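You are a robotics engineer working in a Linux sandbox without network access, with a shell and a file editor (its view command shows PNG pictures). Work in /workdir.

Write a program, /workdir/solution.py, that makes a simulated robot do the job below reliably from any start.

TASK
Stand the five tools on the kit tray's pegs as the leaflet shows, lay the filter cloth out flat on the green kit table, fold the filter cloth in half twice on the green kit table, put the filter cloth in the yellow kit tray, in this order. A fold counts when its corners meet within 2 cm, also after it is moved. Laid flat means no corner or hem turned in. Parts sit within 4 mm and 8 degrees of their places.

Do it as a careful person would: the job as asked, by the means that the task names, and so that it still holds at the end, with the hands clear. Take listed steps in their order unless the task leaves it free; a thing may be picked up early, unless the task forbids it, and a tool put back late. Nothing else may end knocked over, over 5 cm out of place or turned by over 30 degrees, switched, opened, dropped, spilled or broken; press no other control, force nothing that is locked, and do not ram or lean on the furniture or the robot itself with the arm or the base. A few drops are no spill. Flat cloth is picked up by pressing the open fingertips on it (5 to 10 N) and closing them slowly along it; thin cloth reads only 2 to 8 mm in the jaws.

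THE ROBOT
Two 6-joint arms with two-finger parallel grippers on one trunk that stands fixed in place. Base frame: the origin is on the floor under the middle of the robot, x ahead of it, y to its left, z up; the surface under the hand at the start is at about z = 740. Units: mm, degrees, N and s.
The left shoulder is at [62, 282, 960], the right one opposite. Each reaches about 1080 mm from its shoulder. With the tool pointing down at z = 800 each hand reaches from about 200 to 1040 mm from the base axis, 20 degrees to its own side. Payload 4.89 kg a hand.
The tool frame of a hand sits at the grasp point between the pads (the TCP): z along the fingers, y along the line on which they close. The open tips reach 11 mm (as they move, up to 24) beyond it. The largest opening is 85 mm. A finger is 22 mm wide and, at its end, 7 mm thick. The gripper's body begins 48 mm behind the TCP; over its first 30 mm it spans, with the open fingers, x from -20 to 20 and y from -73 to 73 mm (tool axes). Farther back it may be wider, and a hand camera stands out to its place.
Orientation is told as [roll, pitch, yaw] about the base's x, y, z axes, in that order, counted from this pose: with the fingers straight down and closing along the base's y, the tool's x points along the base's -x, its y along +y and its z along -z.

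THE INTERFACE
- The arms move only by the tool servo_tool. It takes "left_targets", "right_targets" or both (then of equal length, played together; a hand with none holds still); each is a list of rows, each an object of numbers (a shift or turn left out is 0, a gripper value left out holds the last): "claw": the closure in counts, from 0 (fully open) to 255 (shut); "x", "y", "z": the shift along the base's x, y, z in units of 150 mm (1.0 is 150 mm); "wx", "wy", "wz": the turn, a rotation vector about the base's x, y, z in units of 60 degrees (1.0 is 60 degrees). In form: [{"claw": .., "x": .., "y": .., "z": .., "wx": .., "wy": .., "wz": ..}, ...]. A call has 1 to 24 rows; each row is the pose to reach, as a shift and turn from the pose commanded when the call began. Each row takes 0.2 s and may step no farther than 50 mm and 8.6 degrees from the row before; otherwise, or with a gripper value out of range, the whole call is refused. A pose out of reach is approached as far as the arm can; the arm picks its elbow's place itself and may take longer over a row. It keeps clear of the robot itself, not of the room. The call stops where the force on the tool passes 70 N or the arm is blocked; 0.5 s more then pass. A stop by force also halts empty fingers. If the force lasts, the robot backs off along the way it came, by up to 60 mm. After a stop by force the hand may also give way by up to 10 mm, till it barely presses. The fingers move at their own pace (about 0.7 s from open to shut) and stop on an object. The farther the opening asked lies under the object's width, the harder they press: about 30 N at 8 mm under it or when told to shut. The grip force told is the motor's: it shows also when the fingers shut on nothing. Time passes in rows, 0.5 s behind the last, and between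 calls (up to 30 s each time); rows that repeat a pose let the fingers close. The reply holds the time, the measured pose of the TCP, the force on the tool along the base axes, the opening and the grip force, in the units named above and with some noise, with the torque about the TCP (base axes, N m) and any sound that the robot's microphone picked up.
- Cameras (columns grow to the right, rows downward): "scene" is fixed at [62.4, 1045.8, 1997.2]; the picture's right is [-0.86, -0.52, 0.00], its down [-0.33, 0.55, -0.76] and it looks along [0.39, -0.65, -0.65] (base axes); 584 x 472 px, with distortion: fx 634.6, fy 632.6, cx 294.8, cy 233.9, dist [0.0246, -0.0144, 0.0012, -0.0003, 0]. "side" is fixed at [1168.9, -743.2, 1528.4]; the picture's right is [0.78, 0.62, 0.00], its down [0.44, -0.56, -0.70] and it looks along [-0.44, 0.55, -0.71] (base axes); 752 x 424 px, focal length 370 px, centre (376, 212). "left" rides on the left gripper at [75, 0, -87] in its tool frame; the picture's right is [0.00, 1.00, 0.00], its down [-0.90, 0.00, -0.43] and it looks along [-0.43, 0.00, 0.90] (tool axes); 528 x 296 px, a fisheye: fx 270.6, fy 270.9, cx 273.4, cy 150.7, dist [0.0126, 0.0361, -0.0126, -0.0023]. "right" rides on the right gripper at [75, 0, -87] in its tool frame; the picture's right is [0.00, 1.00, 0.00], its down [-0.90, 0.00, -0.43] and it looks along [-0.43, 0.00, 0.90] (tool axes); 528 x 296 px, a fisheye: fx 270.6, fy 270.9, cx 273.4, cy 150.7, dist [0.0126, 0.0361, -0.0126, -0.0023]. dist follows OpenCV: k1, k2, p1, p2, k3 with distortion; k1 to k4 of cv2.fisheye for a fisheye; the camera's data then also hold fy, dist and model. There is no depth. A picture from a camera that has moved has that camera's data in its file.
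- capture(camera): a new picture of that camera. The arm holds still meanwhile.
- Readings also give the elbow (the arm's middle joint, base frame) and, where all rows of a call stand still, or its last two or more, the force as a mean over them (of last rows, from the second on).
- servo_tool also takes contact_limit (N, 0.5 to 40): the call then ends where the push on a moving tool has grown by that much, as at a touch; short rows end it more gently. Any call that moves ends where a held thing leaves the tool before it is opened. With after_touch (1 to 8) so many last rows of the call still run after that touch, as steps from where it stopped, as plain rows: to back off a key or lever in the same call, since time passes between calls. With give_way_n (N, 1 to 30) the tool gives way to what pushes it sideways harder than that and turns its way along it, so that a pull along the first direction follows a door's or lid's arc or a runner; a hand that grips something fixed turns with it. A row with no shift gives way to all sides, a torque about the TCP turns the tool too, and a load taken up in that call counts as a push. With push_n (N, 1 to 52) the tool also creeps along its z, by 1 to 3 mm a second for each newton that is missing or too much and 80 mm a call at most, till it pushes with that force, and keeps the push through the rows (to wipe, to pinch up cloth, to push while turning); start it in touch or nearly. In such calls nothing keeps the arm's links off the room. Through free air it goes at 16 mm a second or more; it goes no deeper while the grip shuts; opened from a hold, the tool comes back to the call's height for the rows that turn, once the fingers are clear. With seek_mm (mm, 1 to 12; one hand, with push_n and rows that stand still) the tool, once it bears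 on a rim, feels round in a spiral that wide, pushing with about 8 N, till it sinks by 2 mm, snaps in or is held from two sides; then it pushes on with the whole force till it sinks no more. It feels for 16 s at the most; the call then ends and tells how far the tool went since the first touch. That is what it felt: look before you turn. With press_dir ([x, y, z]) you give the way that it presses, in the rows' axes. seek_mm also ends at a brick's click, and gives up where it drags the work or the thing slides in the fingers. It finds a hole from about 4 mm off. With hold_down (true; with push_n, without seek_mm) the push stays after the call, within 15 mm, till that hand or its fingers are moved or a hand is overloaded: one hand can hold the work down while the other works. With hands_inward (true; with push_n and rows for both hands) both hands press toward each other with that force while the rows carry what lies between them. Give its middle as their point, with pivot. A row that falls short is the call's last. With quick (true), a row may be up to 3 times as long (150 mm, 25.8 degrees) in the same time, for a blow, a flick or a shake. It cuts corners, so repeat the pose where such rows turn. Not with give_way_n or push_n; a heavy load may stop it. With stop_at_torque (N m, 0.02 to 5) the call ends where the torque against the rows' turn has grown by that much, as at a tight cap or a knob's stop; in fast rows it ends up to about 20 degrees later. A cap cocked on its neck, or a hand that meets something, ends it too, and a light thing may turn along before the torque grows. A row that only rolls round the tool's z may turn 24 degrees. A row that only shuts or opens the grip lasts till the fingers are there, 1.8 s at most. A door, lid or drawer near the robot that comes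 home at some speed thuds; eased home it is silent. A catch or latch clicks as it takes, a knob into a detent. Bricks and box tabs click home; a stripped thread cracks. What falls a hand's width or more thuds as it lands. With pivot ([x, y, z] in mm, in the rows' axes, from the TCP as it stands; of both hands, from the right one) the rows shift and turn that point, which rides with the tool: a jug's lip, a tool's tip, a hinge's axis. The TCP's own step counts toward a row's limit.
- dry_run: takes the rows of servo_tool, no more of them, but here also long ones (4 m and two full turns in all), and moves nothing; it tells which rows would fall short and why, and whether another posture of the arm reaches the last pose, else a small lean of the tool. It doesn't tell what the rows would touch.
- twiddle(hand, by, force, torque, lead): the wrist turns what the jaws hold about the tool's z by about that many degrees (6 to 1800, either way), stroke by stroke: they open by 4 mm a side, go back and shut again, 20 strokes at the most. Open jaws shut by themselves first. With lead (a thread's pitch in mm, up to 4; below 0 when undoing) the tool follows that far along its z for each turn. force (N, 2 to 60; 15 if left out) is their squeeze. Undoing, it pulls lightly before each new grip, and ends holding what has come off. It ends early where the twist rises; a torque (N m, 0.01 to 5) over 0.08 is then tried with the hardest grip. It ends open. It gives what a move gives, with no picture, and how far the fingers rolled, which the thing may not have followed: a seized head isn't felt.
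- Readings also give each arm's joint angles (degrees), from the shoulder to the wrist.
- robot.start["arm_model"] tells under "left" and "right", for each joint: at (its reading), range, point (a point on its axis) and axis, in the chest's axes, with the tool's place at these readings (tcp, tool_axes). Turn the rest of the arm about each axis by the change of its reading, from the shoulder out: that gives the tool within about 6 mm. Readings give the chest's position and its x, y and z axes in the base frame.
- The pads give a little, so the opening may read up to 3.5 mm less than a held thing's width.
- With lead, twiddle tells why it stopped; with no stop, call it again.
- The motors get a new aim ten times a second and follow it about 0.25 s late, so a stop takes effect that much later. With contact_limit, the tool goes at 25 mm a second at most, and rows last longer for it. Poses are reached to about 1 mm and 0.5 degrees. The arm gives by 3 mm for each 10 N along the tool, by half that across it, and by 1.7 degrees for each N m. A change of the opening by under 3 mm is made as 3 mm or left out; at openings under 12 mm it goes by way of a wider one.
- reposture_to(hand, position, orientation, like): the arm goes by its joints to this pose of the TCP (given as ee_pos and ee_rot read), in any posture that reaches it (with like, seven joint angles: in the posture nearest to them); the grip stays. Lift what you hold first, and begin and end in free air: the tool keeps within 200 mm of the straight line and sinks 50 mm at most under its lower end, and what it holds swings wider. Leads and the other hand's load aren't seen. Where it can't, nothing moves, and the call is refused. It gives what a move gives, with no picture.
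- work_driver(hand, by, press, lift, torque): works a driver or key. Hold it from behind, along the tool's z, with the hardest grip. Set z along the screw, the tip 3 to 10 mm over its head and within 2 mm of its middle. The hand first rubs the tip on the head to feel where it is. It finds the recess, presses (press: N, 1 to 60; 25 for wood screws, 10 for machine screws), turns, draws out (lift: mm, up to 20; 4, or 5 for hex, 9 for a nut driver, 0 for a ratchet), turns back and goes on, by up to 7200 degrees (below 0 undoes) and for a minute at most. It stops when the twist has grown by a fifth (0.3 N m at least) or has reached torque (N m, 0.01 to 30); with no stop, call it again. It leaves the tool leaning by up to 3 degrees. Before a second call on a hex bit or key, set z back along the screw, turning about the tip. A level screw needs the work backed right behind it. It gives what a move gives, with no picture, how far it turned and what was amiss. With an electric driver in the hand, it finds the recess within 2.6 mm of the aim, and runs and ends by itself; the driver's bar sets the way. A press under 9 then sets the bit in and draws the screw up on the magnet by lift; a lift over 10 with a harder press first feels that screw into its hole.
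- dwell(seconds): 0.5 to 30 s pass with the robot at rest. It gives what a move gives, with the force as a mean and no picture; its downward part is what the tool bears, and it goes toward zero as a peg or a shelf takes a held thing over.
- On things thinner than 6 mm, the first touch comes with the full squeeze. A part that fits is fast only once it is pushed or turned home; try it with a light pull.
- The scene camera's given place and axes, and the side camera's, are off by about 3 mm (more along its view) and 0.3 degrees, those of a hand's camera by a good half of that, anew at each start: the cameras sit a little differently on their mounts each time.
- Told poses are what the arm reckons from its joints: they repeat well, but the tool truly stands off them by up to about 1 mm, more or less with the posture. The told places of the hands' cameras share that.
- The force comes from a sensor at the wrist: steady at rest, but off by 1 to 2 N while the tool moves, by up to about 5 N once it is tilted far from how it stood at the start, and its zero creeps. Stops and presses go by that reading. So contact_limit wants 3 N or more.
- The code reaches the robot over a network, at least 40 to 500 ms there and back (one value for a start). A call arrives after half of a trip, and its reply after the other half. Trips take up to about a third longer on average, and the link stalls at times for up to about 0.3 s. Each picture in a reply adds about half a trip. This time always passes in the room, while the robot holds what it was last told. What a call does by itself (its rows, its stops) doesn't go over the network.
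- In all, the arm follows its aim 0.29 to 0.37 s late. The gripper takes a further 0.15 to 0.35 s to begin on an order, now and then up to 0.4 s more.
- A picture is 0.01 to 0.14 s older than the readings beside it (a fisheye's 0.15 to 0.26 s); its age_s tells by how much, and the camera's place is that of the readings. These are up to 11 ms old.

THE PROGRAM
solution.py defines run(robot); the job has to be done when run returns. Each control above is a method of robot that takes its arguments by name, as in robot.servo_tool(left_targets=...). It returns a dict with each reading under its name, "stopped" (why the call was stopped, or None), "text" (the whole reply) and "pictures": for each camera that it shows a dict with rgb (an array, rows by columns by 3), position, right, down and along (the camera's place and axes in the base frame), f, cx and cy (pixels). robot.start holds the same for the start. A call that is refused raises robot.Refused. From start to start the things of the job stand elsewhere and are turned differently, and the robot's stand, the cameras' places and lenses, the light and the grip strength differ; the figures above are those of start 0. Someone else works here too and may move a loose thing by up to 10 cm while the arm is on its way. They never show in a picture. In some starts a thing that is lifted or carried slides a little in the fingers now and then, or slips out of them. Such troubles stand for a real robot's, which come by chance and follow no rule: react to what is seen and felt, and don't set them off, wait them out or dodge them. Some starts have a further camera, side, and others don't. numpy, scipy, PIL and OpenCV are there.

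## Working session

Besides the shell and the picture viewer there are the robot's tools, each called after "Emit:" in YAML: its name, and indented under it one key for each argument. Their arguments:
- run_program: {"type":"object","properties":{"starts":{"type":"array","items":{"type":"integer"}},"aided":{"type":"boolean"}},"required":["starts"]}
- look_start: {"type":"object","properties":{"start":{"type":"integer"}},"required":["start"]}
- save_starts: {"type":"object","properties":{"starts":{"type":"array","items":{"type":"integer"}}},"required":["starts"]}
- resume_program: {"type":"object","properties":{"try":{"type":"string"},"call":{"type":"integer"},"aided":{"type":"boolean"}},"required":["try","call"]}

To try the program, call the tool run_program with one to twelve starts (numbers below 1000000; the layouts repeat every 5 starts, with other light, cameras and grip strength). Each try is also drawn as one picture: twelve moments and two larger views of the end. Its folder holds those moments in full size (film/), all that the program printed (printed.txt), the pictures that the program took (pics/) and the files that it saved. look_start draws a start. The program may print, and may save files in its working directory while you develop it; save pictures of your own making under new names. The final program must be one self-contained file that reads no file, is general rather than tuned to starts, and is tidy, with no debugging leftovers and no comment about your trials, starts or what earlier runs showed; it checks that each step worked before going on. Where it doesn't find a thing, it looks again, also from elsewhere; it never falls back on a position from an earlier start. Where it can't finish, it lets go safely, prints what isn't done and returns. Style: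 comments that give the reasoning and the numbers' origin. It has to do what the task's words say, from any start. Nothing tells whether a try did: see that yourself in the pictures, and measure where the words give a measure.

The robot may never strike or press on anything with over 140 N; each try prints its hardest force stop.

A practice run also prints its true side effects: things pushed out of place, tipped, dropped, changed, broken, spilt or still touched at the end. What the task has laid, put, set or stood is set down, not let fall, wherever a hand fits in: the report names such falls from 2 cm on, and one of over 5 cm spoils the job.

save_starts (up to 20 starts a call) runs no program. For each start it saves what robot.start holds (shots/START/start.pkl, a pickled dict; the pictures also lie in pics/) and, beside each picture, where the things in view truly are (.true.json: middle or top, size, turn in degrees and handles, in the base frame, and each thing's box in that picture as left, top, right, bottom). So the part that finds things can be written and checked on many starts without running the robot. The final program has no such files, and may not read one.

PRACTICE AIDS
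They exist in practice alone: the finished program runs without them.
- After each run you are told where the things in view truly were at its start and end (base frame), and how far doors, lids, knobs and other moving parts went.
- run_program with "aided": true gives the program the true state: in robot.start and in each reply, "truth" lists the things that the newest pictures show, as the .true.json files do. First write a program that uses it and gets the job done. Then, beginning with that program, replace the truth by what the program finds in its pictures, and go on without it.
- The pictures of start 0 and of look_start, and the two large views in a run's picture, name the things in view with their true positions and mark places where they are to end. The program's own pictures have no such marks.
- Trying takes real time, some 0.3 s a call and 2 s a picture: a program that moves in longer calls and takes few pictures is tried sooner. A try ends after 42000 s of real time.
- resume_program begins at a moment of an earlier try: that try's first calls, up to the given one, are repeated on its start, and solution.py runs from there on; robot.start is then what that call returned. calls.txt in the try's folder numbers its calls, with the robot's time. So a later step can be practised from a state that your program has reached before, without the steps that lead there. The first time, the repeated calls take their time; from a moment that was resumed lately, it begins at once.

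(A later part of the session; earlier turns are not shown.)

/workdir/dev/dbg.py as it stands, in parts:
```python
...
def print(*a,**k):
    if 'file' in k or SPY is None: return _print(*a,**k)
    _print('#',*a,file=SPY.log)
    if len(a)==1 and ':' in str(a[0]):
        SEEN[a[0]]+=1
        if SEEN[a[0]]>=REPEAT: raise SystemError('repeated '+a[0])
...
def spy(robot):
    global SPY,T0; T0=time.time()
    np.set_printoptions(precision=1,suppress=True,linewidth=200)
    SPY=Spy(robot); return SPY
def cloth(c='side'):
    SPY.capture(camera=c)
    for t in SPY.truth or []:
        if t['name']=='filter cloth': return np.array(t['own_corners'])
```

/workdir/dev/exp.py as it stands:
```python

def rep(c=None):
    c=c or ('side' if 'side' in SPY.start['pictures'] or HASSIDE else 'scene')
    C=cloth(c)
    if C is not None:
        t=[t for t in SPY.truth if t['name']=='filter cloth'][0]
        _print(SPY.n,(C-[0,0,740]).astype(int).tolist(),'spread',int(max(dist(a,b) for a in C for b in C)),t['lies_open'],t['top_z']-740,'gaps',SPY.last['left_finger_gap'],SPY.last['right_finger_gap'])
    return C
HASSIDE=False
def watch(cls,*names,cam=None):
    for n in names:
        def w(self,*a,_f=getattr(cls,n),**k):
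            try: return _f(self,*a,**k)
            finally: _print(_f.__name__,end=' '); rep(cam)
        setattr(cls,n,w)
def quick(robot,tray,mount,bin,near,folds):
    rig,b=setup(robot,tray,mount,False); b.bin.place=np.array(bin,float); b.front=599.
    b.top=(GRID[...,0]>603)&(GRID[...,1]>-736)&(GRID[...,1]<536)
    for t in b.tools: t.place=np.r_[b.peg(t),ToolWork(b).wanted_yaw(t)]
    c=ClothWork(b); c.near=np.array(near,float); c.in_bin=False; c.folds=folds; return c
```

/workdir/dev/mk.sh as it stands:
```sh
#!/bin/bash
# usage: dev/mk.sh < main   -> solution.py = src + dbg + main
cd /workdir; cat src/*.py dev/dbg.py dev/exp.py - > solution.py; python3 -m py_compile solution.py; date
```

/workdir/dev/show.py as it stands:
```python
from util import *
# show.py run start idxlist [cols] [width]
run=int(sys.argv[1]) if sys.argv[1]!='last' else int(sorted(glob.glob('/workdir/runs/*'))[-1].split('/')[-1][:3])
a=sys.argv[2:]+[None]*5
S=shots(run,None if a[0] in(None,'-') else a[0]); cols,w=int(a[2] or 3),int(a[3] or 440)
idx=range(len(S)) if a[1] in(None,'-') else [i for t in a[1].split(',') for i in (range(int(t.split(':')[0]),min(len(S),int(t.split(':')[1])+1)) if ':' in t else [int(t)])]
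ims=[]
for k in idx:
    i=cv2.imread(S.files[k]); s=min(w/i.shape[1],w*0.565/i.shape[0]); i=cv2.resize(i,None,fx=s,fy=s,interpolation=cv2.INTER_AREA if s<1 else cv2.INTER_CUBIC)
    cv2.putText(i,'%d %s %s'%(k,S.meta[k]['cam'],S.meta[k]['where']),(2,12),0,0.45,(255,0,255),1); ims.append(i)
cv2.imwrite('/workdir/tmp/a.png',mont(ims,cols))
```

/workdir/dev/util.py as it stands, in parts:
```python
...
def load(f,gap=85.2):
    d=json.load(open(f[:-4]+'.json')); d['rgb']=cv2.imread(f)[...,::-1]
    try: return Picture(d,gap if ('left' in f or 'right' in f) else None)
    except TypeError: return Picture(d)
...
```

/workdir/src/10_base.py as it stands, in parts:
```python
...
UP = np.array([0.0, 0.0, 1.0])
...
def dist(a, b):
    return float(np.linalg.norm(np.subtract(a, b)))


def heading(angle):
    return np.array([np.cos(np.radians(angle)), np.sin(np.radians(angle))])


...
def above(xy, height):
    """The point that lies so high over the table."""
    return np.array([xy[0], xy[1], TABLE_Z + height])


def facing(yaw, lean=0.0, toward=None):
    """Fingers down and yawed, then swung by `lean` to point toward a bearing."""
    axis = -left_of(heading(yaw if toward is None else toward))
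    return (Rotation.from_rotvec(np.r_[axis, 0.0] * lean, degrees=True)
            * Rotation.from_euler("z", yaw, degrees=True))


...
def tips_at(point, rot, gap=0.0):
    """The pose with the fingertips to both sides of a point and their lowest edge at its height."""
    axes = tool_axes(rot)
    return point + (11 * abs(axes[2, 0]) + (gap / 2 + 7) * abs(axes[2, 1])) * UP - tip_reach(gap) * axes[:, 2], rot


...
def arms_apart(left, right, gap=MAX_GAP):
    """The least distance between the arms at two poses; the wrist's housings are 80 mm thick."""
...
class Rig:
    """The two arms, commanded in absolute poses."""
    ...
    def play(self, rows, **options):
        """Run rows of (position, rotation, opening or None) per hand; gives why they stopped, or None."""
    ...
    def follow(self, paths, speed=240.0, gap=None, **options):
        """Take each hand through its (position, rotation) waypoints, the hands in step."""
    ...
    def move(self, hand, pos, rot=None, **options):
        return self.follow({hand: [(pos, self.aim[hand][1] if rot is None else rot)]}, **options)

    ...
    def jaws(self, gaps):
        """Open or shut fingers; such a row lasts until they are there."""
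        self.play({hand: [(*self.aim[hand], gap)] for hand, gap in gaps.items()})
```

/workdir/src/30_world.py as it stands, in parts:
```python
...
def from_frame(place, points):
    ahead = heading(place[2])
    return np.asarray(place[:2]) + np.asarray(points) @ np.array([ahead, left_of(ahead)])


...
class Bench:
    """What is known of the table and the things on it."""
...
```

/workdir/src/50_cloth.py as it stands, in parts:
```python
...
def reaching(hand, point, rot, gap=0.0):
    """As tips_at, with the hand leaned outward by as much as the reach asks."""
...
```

Emit:
resume_program:
  try: "033_start7"
  call: 100
  aided: true

```text
start 7: the program ran to its end; ended at 236 s after 19 calls; force stops 0; side effects: wk bin is still touched; wk cloth is still touched; picture: runs/036_start7/film.png
truly, at the start (base frame, mm): crevice tool middle [762.0, 348.0, 807.0], turned -93.0 degrees; blower cone middle [653.0, 300.0, 792.0], turned -72.0 degrees; dusting brush middle [761.0, 243.0, 778.0], turned -100.0 degrees; stepped adaptor middle [681.0, 186.0, 781.0], turned -104.0 degrees; upholstery tool middle [722.0, 104.0, 777.0], turned -66.0 degrees; filter cloth middle [941.0, 236.0, 777.0], its own corners [[895.0, 232.0, 764.0], [898.0, 140.0, 768.0], [1014.0, 299.0, 787.0], [921.0, 351.0, 744.0]], 18% lying open; green kit table top [965.0, -100.0, 740.0], turned -90.0 degrees; yellow kit tray top [762.0, -425.0, 744.0], turned -90.0 degrees; cloth bin middle [991.0, 160.0, 762.0], turned -64.0 degrees
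truly, at the end (base frame, mm): crevice tool middle [918.0, -325.0, 811.0], turned -91.0 degrees; blower cone middle [918.0, -370.0, 796.0], turned -48.0 degrees; dusting brush middle [918.0, -423.0, 782.0], turned -54.0 degrees; stepped adaptor middle [918.0, -478.0, 785.0], turned -89.0 degrees; upholstery tool middle [918.0, -523.0, 781.0], turned -90.0 degrees; filter cloth middle [1066.0, 224.0, 788.0], its own corners [[984.0, 248.0, 749.0], [926.0, 150.0, 775.0], [1185.0, 256.0, 775.0], [1031.0, 256.0, 790.0]], 21% lying open; green kit table top [965.0, -100.0, 740.0], turned -90.0 degrees; yellow kit tray top [763.0, -425.0, 744.0], turned -90.0 degrees; cloth bin middle [1017.0, 135.0, 762.0], turned -81.0 degrees
```

```bash
cd /workdir && cat runs/036_start7/log.txt | cut -c1-260; python3 dev/show.py 36 7 0:9 3 600
```

```text
1 t211/16 jaws L [954.5,222.6,64.9] [0,-4,-12] F[0,0,0] g7.2/0
2 t212/29 jaws L [954.5,222.6,65.0] [0,-4,-12] F[0,0,0] g2.8/28
3 t218/75  R [911.3,87.2,76.8] [0,-24,31] F[1,1,-2] g0.0/21
4 t219/90  R [911.4,86.8,70.7] [0,-25,31] F[-4,-2,23] g0.0/22
5 t222/115  L [1053.2,241.2,125.2] [1,-26,-12] F[-1,0,0] g2.8/28
6 t224/133  L [1076.8,256.8,110.1] [2,-32,-13] F[-1,-1,0] g2.8/27
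# 230 None [-1.1, -0.9, -0.4] [-5.4, -2.2, 27.1] 2.8
7 PIC 0 right cloth [[916,241,19],[899,141,28],[1113,223,27],[973,285,48]] 0.2 109.0
8 t228/170  L [1091.0,266.4,107.9] [2,-38,-13] F[-7,-3,-1] g2.8/28
# 250 None [-7.0, -3.7, -1.5] [6.4, 3.0, 26.8] 2.8
9 PIC 1 right cloth [[928,246,9],[903,144,28],[1144,242,23],[984,284,46]] 0.22 110.0
10 t231/204  L [1103.0,274.0,107.9] [4,-42,-14] F[-4,-2,-1] g2.8/28
# 265 None [-4.5, -2.1, -1.0] [1.9, 1.9, 27.3] 2.8
11 PIC 2 right cloth [[970,249,9],[921,147,29],[1166,251,30],[1018,261,51]] 0.21 111.0
12 t234/241  L [1113.4,279.0,105.2] [5,-47,-14] F[-11,-6,-3] g2.8/28
# 280 None [-10.0, -5.2, -2.4] [10.8, 4.9, 27.6] 2.8
13 PIC 3 right cloth [[984,248,9],[926,150,35],[1185,256,35],[1031,256,50]] 0.21 111.0
14 PIC 4 scene cloth [[984,248,9],[926,150,35],[1185,256,35],[1031,256,50]] 0.21 111.0
15 PIC 5 side cloth [[984,248,9],[926,150,35],[1185,256,35],[1031,256,50]] 0.21 111.0
```

View /workdir/tmp/a.png

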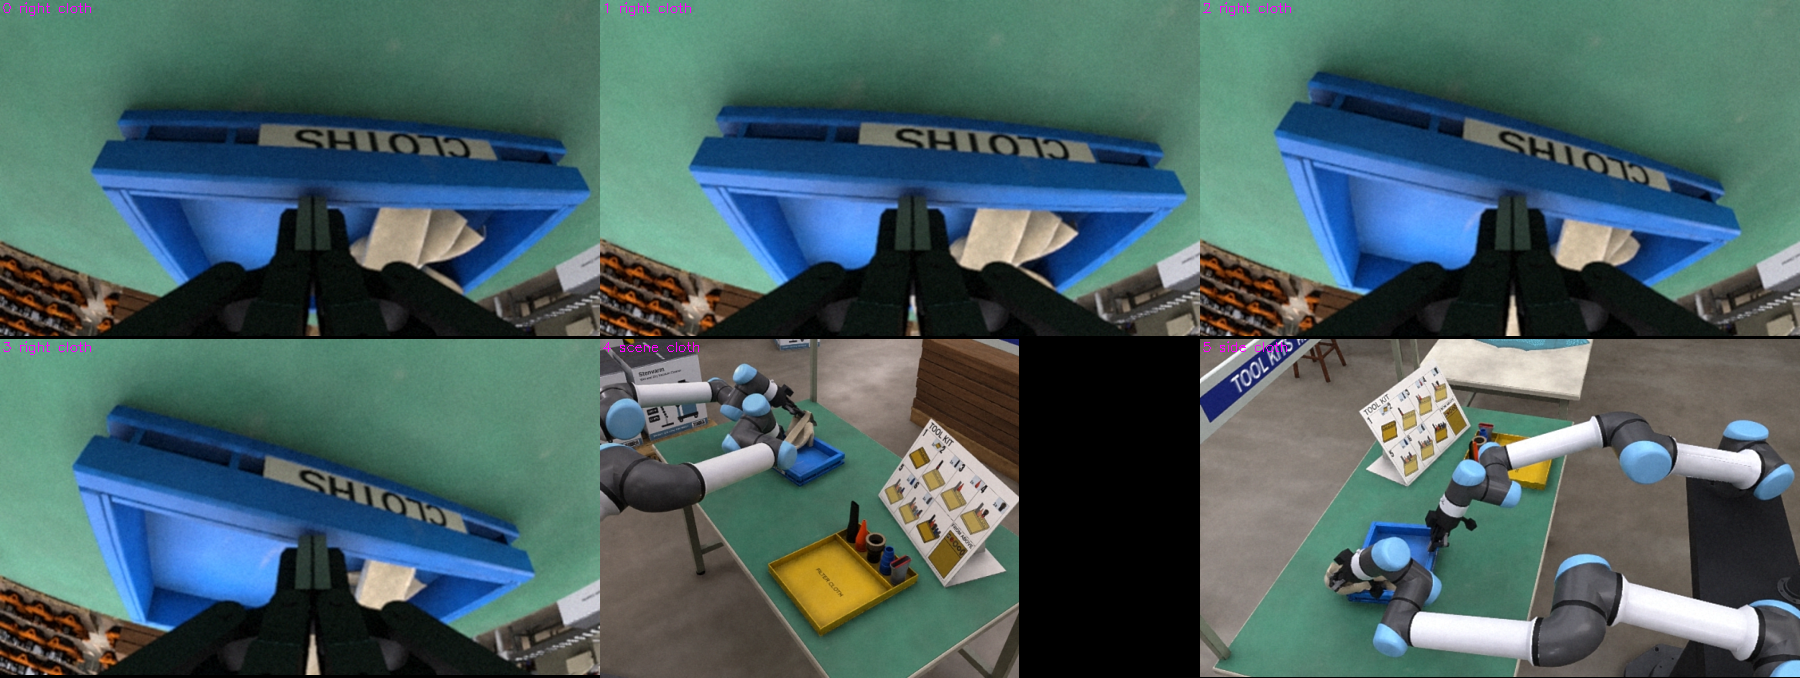

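```bash
cd /workdir
dev/mk.sh <<'E'
LIMIT=1200
def run(robot):
    rig=Rig(spy(robot)); bench=Bench(rig); bench.front=601.
    bench.bin.place=np.array([991,160,26.])
    rig.jaws({'left':8.0}); rig.jaws({'left':0.0})
    rig.closest=lambda p:100
    r=facing(-12)
    def at(d,h): return reaching('left',above(np.array([890,146])+d*heading(30),h),r)
    rig.follow({'left':[at(100,150),at(30,230)]})
    snag=from_frame(bench.bin.place,(-110,36))
    rot=facing(26,55)
    pose=tips_at(above(snag-25*heading(26),12),rot,85)
    rig.follow({'right':[(above((700,-150),220),rot),(pose[0]+[-40,-20,60],rot),pose]},gap=85.0)
    cloth('right')
    spot=from_frame(bench.bin.place,(-104,30))
    rot=facing(26,24)
    pose2=tips_at(above(spot+8*heading(30),50),rot)
    rig.follow({'right':[(pose[0]+70*UP,pose[1]),(pose2[0]+20*UP,rot),pose2]},gap=0.0)
    rig.play({'right':[(*pose2,None)]*5},push_n=45,press_dir=[0,0,-1],hold_down=True)
    for h in (270,290,305,320,335,350,380):
        st=rig.move('left',*at(30,h),contact_limit=15)
        w=robot.dwell(seconds=0.5)
        print(h,st,w['left_contact_force'],w['right_contact_force'],w['left_finger_gap'])
        C=cloth('right')
        if np.linalg.norm(w['left_contact_force'])>32 or dist(C[1],(898,140,770))>35 or w['left_finger_gap']<0.5: break
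    cloth('side')
E
```

```text
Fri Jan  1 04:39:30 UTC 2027
```

Emit:
resume_program:
  try: "033_start7"
  call: 100
  aided: true

```text
start 7: the program ran to its end; ended at 239 s after 20 calls; force stops 0; side effects: wk bin is still touched; picture: runs/037_start7/film.png
truly, at the start (base frame, mm): crevice tool middle [762.0, 348.0, 807.0], turned -93.0 degrees; blower cone middle [653.0, 300.0, 792.0], turned -72.0 degrees; dusting brush middle [761.0, 243.0, 778.0], turned -100.0 degrees; stepped adaptor middle [681.0, 186.0, 781.0], turned -104.0 degrees; upholstery tool middle [722.0, 104.0, 777.0], turned -66.0 degrees; filter cloth middle [941.0, 236.0, 777.0], its own corners [[895.0, 232.0, 764.0], [898.0, 140.0, 768.0], [1014.0, 299.0, 787.0], [921.0, 351.0, 744.0]], 18% lying open; green kit table top [965.0, -100.0, 740.0], turned -90.0 degrees; yellow kit tray top [762.0, -425.0, 744.0], turned -90.0 degrees; cloth bin middle [991.0, 160.0, 762.0], turned -64.0 degrees
truly, at the end (base frame, mm): crevice tool middle [918.0, -325.0, 811.0], turned -91.0 degrees; blower cone middle [918.0, -370.0, 796.0], turned -48.0 degrees; dusting brush middle [918.0, -423.0, 782.0], turned -54.0 degrees; stepped adaptor middle [918.0, -478.0, 785.0], turned -89.0 degrees; upholstery tool middle [918.0, -523.0, 781.0], turned -90.0 degrees; filter cloth middle [954.0, 175.0, 774.0], its own corners [[966.0, 221.0, 749.0], [902.0, 152.0, 773.0], [1031.0, 95.0, 750.0], [957.0, 244.0, 749.0]], 16% lying open; green kit table top [965.0, -100.0, 740.0], turned -90.0 degrees; yellow kit tray top [763.0, -425.0, 744.0], turned -90.0 degrees; cloth bin middle [995.0, 162.0, 762.0], turned -64.0 degrees
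```

```bash
cd /workdir && cat runs/037_start7/log.txt | cut -c1-200; python3 dev/show.py 37 7 0:9 3 600
```

```text
1 t211/20 jaws L [954.5,222.6,64.9] [0,-4,-12] F[0,0,0] g7.2/0
2 t212/38 jaws L [954.5,222.6,65.0] [0,-4,-12] F[0,0,0] g2.8/28
3 t214/56  L [913.8,162.8,253.9] [-1,-6,-12] F[0,-1,-1] g2.8/28
4 t220/106  R [845.5,128.7,27.7] [0,-55,26] F[2,3,-2] g85.2/0
5 PIC 0 right cloth [[973,228,9],[898,140,27],[963,185,170],[905,207,41]] 0.11 251.0
6 t222/131  R [882.7,140.4,76.6] [0,-24,26] F[2,1,0] g0.0/18
7 t224/148  R [882.4,140.2,70.4] [0,-25,26] F[-7,-5,34] g0.0/23
8 t227/175  L [912.0,161.6,293.7] [-1,-8,-12] F[-1,-1,-8] g2.8/28
# 270 None [-1.0, -0.6, -7.8] [-9.1, -6.1, 43.0] 2.8
9 PIC 1 right cloth [[978,211,9],[898,142,29],[961,197,215],[924,209,79]] 0.09 290.0
10 t230/221  L [912.2,161.5,308.3] [-1,-10,-12] F[-1,0,-22] g2.8/28
# 290 None [-1.5, -0.7, -21.7] [-4.8, -3.1, 43.6] 2.8
11 PIC 2 right cloth [[964,207,9],[898,147,34],[944,202,220],[915,212,92]] 0.08 306.0
12 t233/263  L [912.4,161.8,320.8] [-1,-12,-12] F[-2,0,-31] g2.4/26
# 305 None [-1.6, -0.1, -28.3] [-1.5, -1.2, 43.6] 2.4
13 PIC 3 right cloth [[946,206,9],[898,151,39],[937,208,230],[905,215,103]] 0.07 318.0
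14 t236/304  L [909.9,162.4,348.8] [-1,-12,-12] F[0,0,0] g0.0/12 stopped in row 1 (left hand): the held thing left the tool
# 320 stopped in row 1 (left hand): the held thing left the tool; the commanded pose is now the measured one [-0.3, -0.5, 0.0] [1.4, -0.3, 43.9] 0.0
15 PIC 4 right cloth [[966,221,9],[902,152,33],[1031,95,10],[957,244,9]] 0.16 90.0
16 PIC 5 side cloth [[966,221,9],[902,152,33],[1031,95,10],[957,244,9]] 0.16 90.0
```

View /workdir/tmp/a.png

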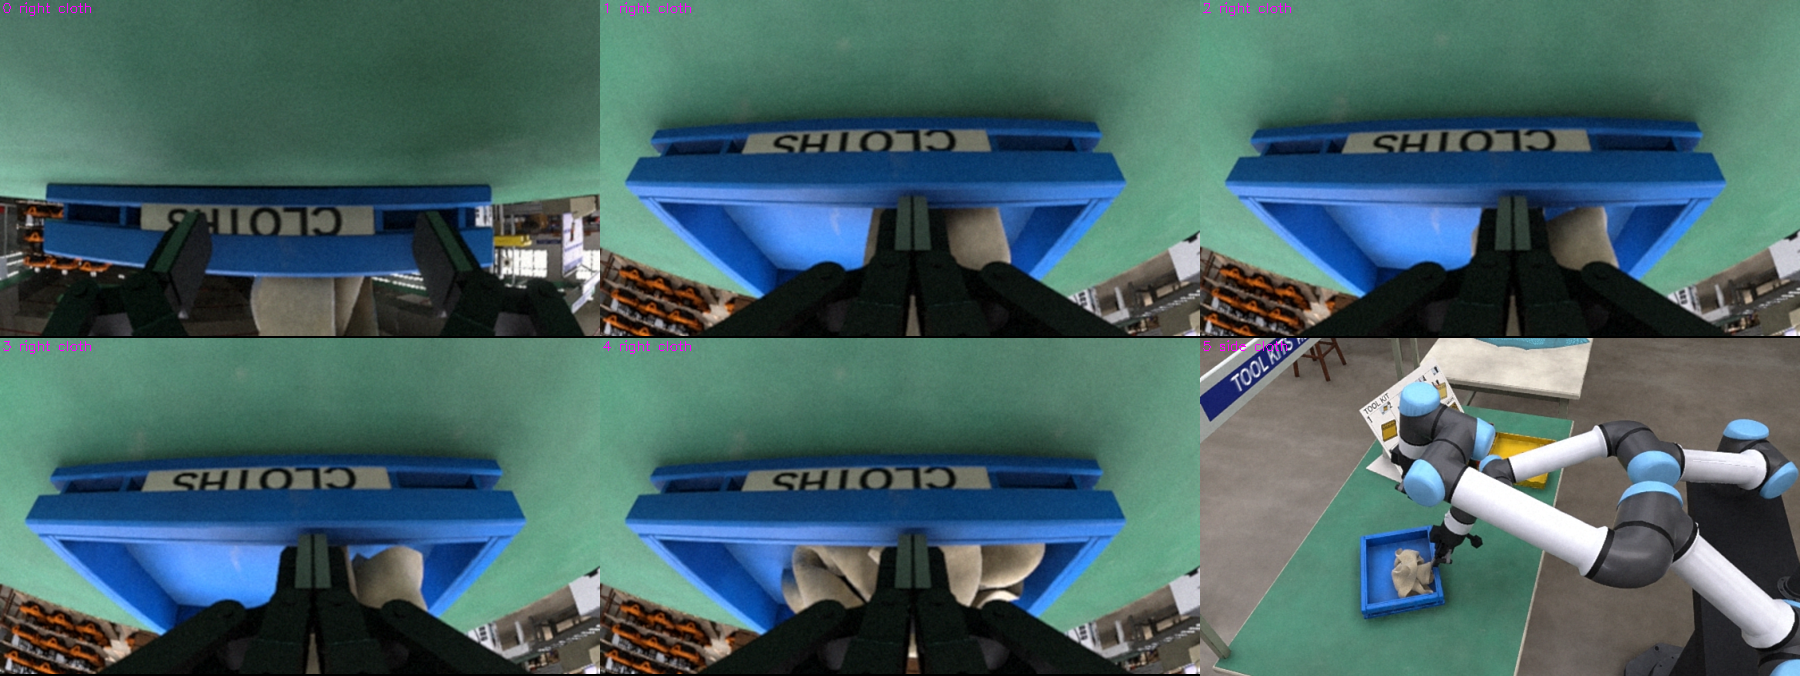

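```bash
cd /workdir; cat > dev/snag.py <<'E'
import pickle,sys,glob,numpy as np
from scipy.spatial.transform import Rotation
for run in sys.argv[1:]:
    for m in pickle.load(open(glob.glob('/workdir/runs/%03d_*'%int(run))[0]+'/meta.pkl','rb')):
        T={t['name']:t for t in m['truth'] or []}
        if 'filter cloth' not in T or 'cloth bin' not in T: continue
        c,b=T['filter cloth'],T['cloth bin']
        a=np.radians(b['yaw']); R=np.array([[np.cos(a),np.sin(a)],[-np.sin(a),np.cos(a)]])
        f=lambda P:[(R@(np.array(p[:2])-b['centre'][:2])).round().astype(int).tolist()+[int(p[2]-740)] for p in P]
        s=str((b['tilt'],f(c['corners']),f(c['own_corners'])[1]))
        if s!=globals().get('last'): print(run,m['n'],s)
        last=s
E
python3 dev/snag.py 33 34 35 36 37
```

```text
33 2 (0, [[-115, 82, 47], [-202, 21, 4], [-36, -109, 18], [-14, -91, 18]], [-23, -92, 28])
33 106 (179, [[36, 16, 12], [73, 283, 1], [-31, 300, 16], [-40, 54, 5]], [-23, 93, 23])
33 134 (0, [[88, -48, 17], [-43, 29, 29], [-127, -26, 51], [34, -120, 39]], [-65, -89, 27])
34 3 (0, [[-81, 69, 33], [-202, 30, 4], [-165, -48, 40], [-14, -89, 18]], [-24, -92, 28])
34 5 (0, [[-69, 60, 37], [-202, 31, 4], [-163, -46, 31], [-14, -90, 18]], [-24, -92, 28])
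34 7 (0, [[-71, 60, 72], [-198, 37, 4], [-156, -47, 49], [-16, -92, 18]], [-26, -92, 28])
34 9 (0, [[-76, 67, 35], [-171, 17, 1], [-40, -109, 17], [-15, -92, 17]], [-26, -92, 27])
34 11 (0, [[-66, 86, 71], [-156, 9, 25], [-40, -109, 17], [-15, -92, 17]], [-26, -92, 27])
34 13 (0, [[-52, 84, 96], [-113, 70, 106], [-40, -109, 17], [-15, -92, 18]], [-26, -92, 28])
34 15 (5, [[7, 24, 131], [-46, 42, 148], [-101, -81, 193], [-41, -109, 36]], [-28, -91, 47])
34 17 (16, [[-23, 36, 188], [-105, -78, 244], [-41, -106, 78], [22, -8, 166]], [-28, -87, 85])
34 19 (29, [[-21, 28, 232], [-105, -78, 293], [-40, -97, 122], [22, -14, 208]], [-26, -78, 123])
34 21 (47, [[-5, 37, 278], [-108, -61, 331], [-81, -80, 331], [31, -12, 254]], [-25, -59, 167])
35 4 (0, [[-2, 30, 77], [-83, 27, 103], [-110, -70, 152], [-14, -92, 16]], [-23, -92, 27])
35 6 (0, [[3, 20, 90], [-76, 31, 122], [-114, -69, 173], [-37, -109, 18]], [-24, -91, 29])
35 8 (0, [[5, 20, 116], [-71, 28, 132], [-116, -70, 194], [-40, -109, 25]], [-26, -92, 36])
35 10 (0, [[-1, 38, 12], [-97, 27, 9], [-127, -92, 52], [20, -74, 42]], [-26, -90, 35])
36 7 (0, [[-1, 149, 94], [-94, 117, 69], [-106, -32, 19], [-36, -109, 18]], [-23, -91, 28])
36 9 (0, [[-12, 170, 38], [-89, 136, 63], [-108, -25, 9], [-39, -109, 18]], [-26, -91, 28])
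36 11 (0, [[-82, 173, 30], [-145, 115, 59], [-39, -108, 18], [-17, -83, 20]], [-26, -88, 29])
36 13 (0, [[-93, 185, 35], [-151, 119, 69], [-43, -109, 25], [-21, -82, 26]], [-29, -88, 35])
37 5 (0, [[2, 16, 48], [-69, 14, 9], [-87, -102, 123], [12, -80, 213]], [-23, -92, 27])
37 9 (0, [[20, -19, 100], [-52, 11, 9], [-101, -82, 200], [-37, -109, 18]], [-25, -91, 29])
37 11 (0, [[-54, -7, 9], [-103, -90, 207], [-41, -109, 20], [12, -26, 120]], [-30, -92, 34])
37 13 (0, [[-35, -15, 135], [-104, -85, 221], [-45, -109, 24], [12, -33, 124]], [-33, -92, 39])
37 15 (0, [[76, 3, 10], [-106, 3, 23], [-102, -84, 17], [44, -55, 25]], [-32, -88, 33])
```

```bash
cd /workdir && dev/mk.sh <<'E'
LIMIT=1200
def run(robot):
    rig=Rig(spy(robot)); bench=Bench(rig); bench.front=601.
    bench.bin.place=np.array([991,160,26.])
    rig.jaws({'left':8.0}); rig.jaws({'left':0.0})
    r=facing(-12)
    def at(d,h): return reaching('left',above(np.array([880,146])+d*heading(170),h),r)
    spot=from_frame(bench.bin.place,(-104,-50))
    rot=facing(26,22)
    pose2=tips_at(above(spot+10*heading(26),50),rot,70)
    rig.follow({'right':[(above((760,-150),220),rot),(pose2[0]+[-40,-30,60],rot),pose2]},gap=70.0)
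    rig.play({'right':[(*pose2,None)]*5},push_n=45,press_dir=[0,0,-1],hold_down=True)
    rig.follow({'left':[at(-80,180),at(0,240),at(90,225),at(150,190)]})
    for L in (255,270,285,300,315,330):
        pose=at(L*np.sin(0.72),25+L*np.cos(0.72))
        print('apart',arms_apart(pose,pose2))
        st=rig.move('left',*pose,contact_limit=15)
        w=robot.dwell(seconds=0.5)
        print(L,st,w['left_contact_force'],w['right_contact_force'],w['left_finger_gap'])
        C=cloth('right')
        if np.linalg.norm(w['left_contact_force'])>24 or dist(C[1],(898,140,770))>40 or w['left_finger_gap']<0.5: break
    cloth('side')
E
```

```text
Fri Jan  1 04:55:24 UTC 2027
```

Emit:
resume_program:
  try: "033_start7"
  call: 100
  aided: true

```text
start 7: the program ran to its end; ended at 227 s after 9 calls; force stops 0; side effects: wk bin was pushed out of place; wk bin is still touched; wk cloth is still touched; picture: runs/038_start7/film.png
truly, at the start (base frame, mm): crevice tool middle [762.0, 348.0, 807.0], turned -93.0 degrees; blower cone middle [653.0, 300.0, 792.0], turned -72.0 degrees; dusting brush middle [761.0, 243.0, 778.0], turned -100.0 degrees; stepped adaptor middle [681.0, 186.0, 781.0], turned -104.0 degrees; upholstery tool middle [722.0, 104.0, 777.0], turned -66.0 degrees; filter cloth middle [941.0, 236.0, 777.0], its own corners [[895.0, 232.0, 764.0], [898.0, 140.0, 768.0], [1014.0, 299.0, 787.0], [921.0, 351.0, 744.0]], 18% lying open; green kit table top [965.0, -100.0, 740.0], turned -90.0 degrees; yellow kit tray top [762.0, -425.0, 744.0], turned -90.0 degrees; cloth bin middle [991.0, 160.0, 762.0], turned -64.0 degrees
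truly, at the end (base frame, mm): crevice tool middle [918.0, -325.0, 811.0], turned -91.0 degrees; blower cone middle [918.0, -370.0, 796.0], turned -48.0 degrees; dusting brush middle [918.0, -423.0, 782.0], turned -54.0 degrees; stepped adaptor middle [918.0, -478.0, 785.0], turned -89.0 degrees; upholstery tool middle [918.0, -523.0, 781.0], turned -90.0 degrees; filter cloth middle [765.0, 178.0, 855.0], its own corners [[891.0, 159.0, 753.0], [850.0, 134.0, 774.0], [744.0, 214.0, 891.0], [704.0, 161.0, 759.0]], 16% lying open; green kit table top [965.0, -100.0, 740.0], turned -90.0 degrees; yellow kit tray top [763.0, -425.0, 744.0], turned -90.0 degrees; cloth bin middle [936.0, 179.0, 762.0], turned -44.0 degrees
```

```bash
cd /workdir && cat runs/038_start7/log.txt | cut -c1-200; python3 dev/snag.py 38; python3 dev/show.py 38 7 0:9 3 500
```

```text
1 t211/34 jaws L [954.5,222.6,64.9] [0,-4,-12] F[0,0,0] g7.2/0
2 t212/59 jaws L [954.5,222.6,65.0] [0,-4,-12] F[0,0,0] g2.8/28
3 t217/137  R [922.3,73.2,70.1] [0,-22,26] F[1,1,-1] g70.4/0
4 t220/190  R [924.7,70.4,61.0] [0,-23,26] F[-5,-1,32] g76.0/16
5 t222/231  L [731.4,172.1,212.6] [0,0,-12] F[5,-1,-4] g2.8/28
# apart 76.4180772803144
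6 t225/281  L [714.5,175.5,239.8] [0,0,-12] F[0,0,-2] g2.8/27
# 255 None [0.5, -0.5, -1.8] [4.5, 0.2, 13.6] 2.8
7 PIC 0 right cloth [[891,159,13],[850,134,34],[744,213,151],[705,160,19]] 0.16 236.0
8 PIC 1 side cloth [[891,159,13],[850,134,34],[744,213,150],[704,158,19]] 0.16 236.0
38 7 (0, [[-74, -34, 24], [-209, -145, 140], [-172, -185, 56], [-18, -92, 29]], [-31, -92, 34])
38 8 (0, [[-74, -34, 24], [-208, -146, 140], [-172, -188, 57], [-18, -92, 29]], [-31, -92, 34])
```

View /workdir/tmp/a.png

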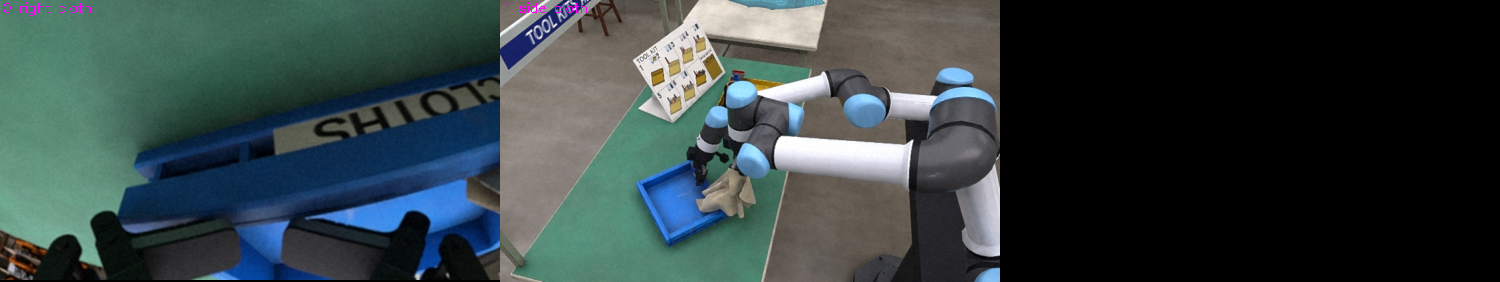

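```bash
cd /workdir; dev/mk.sh <<'E'
LIMIT=1200
def run(robot):
    rig=Rig(spy(robot)); bench=Bench(rig); bench.front=601.
    bench.bin.place=np.array([991,160,26.])
    rig.jaws({'left':8.0}); rig.jaws({'left':0.0})
    r=facing(-12,12)
    def at(L,a,b=195): return tips_at(above(np.array([876,148])+L*np.sin(np.radians(a))*heading(b),25+L*np.cos(np.radians(a))),r)
    spot=from_frame(bench.bin.place,(-102,-15))
    rot=facing(50,26)
    pose2=tips_at(above(spot+10*heading(50),50),rot)
    rig.follow({'right':[(above((760,-150),220),rot),(pose2[0]+[-40,-30,60],rot),pose2]},gap=0.0)
    rig.play({'right':[(*pose2,None)]*5},push_n=50,press_dir=[0,0,-1],hold_down=True)
    rig.follow({'left':[at(180,-25),at(235,0)]})
    for L,a in ((265,0),(265,10),(262,22),(260,35),(280,35)):
        pose=at(L,a)
        print('apart',arms_apart(pose,pose2,0))
        st=rig.move('left',*pose,contact_limit=22)
        w=robot.dwell(seconds=0.5)
        print(L,a,st,w['left_contact_force'],w['right_contact_force'],w['left_finger_gap'])
        C=cloth('right')
        if np.linalg.norm(w['left_contact_force'])>30 or dist(C[1],(898,140,770))>40 or w['left_finger_gap']<0.5: break
    cloth('side')
E
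```

```text
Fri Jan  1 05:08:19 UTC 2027
```

Emit:
resume_program:
  try: "033_start7"
  call: 100
  aided: true

```text
start 7: the program ran to its end; ended at 236 s after 15 calls; force stops 0; side effects: wk bin is still touched; wk cloth is still touched; picture: runs/039_start7/film.png
truly, at the start (base frame, mm): crevice tool middle [762.0, 348.0, 807.0], turned -93.0 degrees; blower cone middle [653.0, 300.0, 792.0], turned -72.0 degrees; dusting brush middle [761.0, 243.0, 778.0], turned -100.0 degrees; stepped adaptor middle [681.0, 186.0, 781.0], turned -104.0 degrees; upholstery tool middle [722.0, 104.0, 777.0], turned -66.0 degrees; filter cloth middle [941.0, 236.0, 777.0], its own corners [[895.0, 232.0, 764.0], [898.0, 140.0, 768.0], [1014.0, 299.0, 787.0], [921.0, 351.0, 744.0]], 18% lying open; green kit table top [965.0, -100.0, 740.0], turned -90.0 degrees; yellow kit tray top [762.0, -425.0, 744.0], turned -90.0 degrees; cloth bin middle [991.0, 160.0, 762.0], turned -64.0 degrees
truly, at the end (base frame, mm): crevice tool middle [918.0, -325.0, 811.0], turned -91.0 degrees; blower cone middle [918.0, -370.0, 796.0], turned -48.0 degrees; dusting brush middle [918.0, -423.0, 782.0], turned -54.0 degrees; stepped adaptor middle [918.0, -478.0, 785.0], turned -89.0 degrees; upholstery tool middle [918.0, -523.0, 781.0], turned -90.0 degrees; filter cloth middle [789.0, 124.0, 893.0], its own corners [[835.0, 168.0, 741.0], [751.0, 77.0, 766.0], [819.0, 164.0, 951.0], [787.0, 165.0, 815.0]], 9% lying open; green kit table top [965.0, -100.0, 740.0], turned -90.0 degrees; yellow kit tray top [763.0, -425.0, 744.0], turned -90.0 degrees; cloth bin middle [992.0, 160.0, 762.0], turned -64.0 degrees
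```

```bash
cd /workdir && cat runs/039_start7/log.txt | cut -c1-200; python3 dev/snag.py 39; python3 dev/show.py 39 7 0:9 3 500
```

```text
1 t211/17 jaws L [954.5,222.6,64.9] [0,-4,-12] F[0,0,0] g7.2/0
2 t212/30 jaws L [954.5,222.6,65.0] [0,-4,-12] F[0,0,0] g2.8/28
3 t218/94  R [905.8,101.0,76.1] [0,-26,50] F[1,1,-1] g0.0/21
4 t219/116  R [905.6,100.8,70.6] [0,-27,50] F[-8,-3,34] g0.0/22
5 t222/143  L [869.3,148.8,285.3] [0,-12,-12] F[0,0,-2] g2.8/28
# apart 54.307842151433135
6 t224/167  L [870.5,149.1,311.0] [0,-12,-12] F[1,0,-16] g2.8/27
# 265 0 None [0.7, 0.1, -8.4] [-10.9, -4.0, 48.8] 2.8
7 PIC 0 right cloth [[927,153,12],[896,146,47],[916,202,248],[888,207,104]] 0.08 311.0
# apart 41.162479832243164
8 t228/216  L [825.5,136.7,311.8] [0,-12,-12] F[1,0,-2] g2.8/28
# 265 10 None [0.5, -0.3, -2.5] [-10.5, -4.2, 48.7] 2.8
9 PIC 1 right cloth [[912,183,18],[903,151,45],[870,189,242],[853,199,102]] 0.1 307.0
# apart 46.47376683829509
10 t234/281  L [776.3,123.8,292.8] [0,-12,-12] F[0,0,0] g2.8/28
# 262 22 None [0.2, -0.3, -0.3] [-10.3, -3.8, 48.5] 2.8
11 PIC 2 right cloth [[835,168,1],[751,76,26],[819,164,211],[787,165,75]] 0.09 289.0
12 PIC 3 side cloth [[835,168,1],[751,77,26],[819,164,211],[787,165,75]] 0.09 289.0
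39 7 (0, [[-52, -29, 151], [-107, -112, 230], [-94, -136, 181], [16, -71, 102]], [-30, -92, 47])
39 9 (0, [[-1, -74, 130], [-68, -62, 26], [-113, -173, 204], [-4, -142, 255]], [-31, -84, 45])
39 11 (0, [[-22, -159, 94], [-76, -138, 1], [-119, -229, 185], [-19, -246, 65]], [-30, -253, 26])
39 12 (0, [[-22, -159, 94], [-76, -138, 1], [-119, -229, 185], [-19, -245, 65]], [-31, -253, 26])
```

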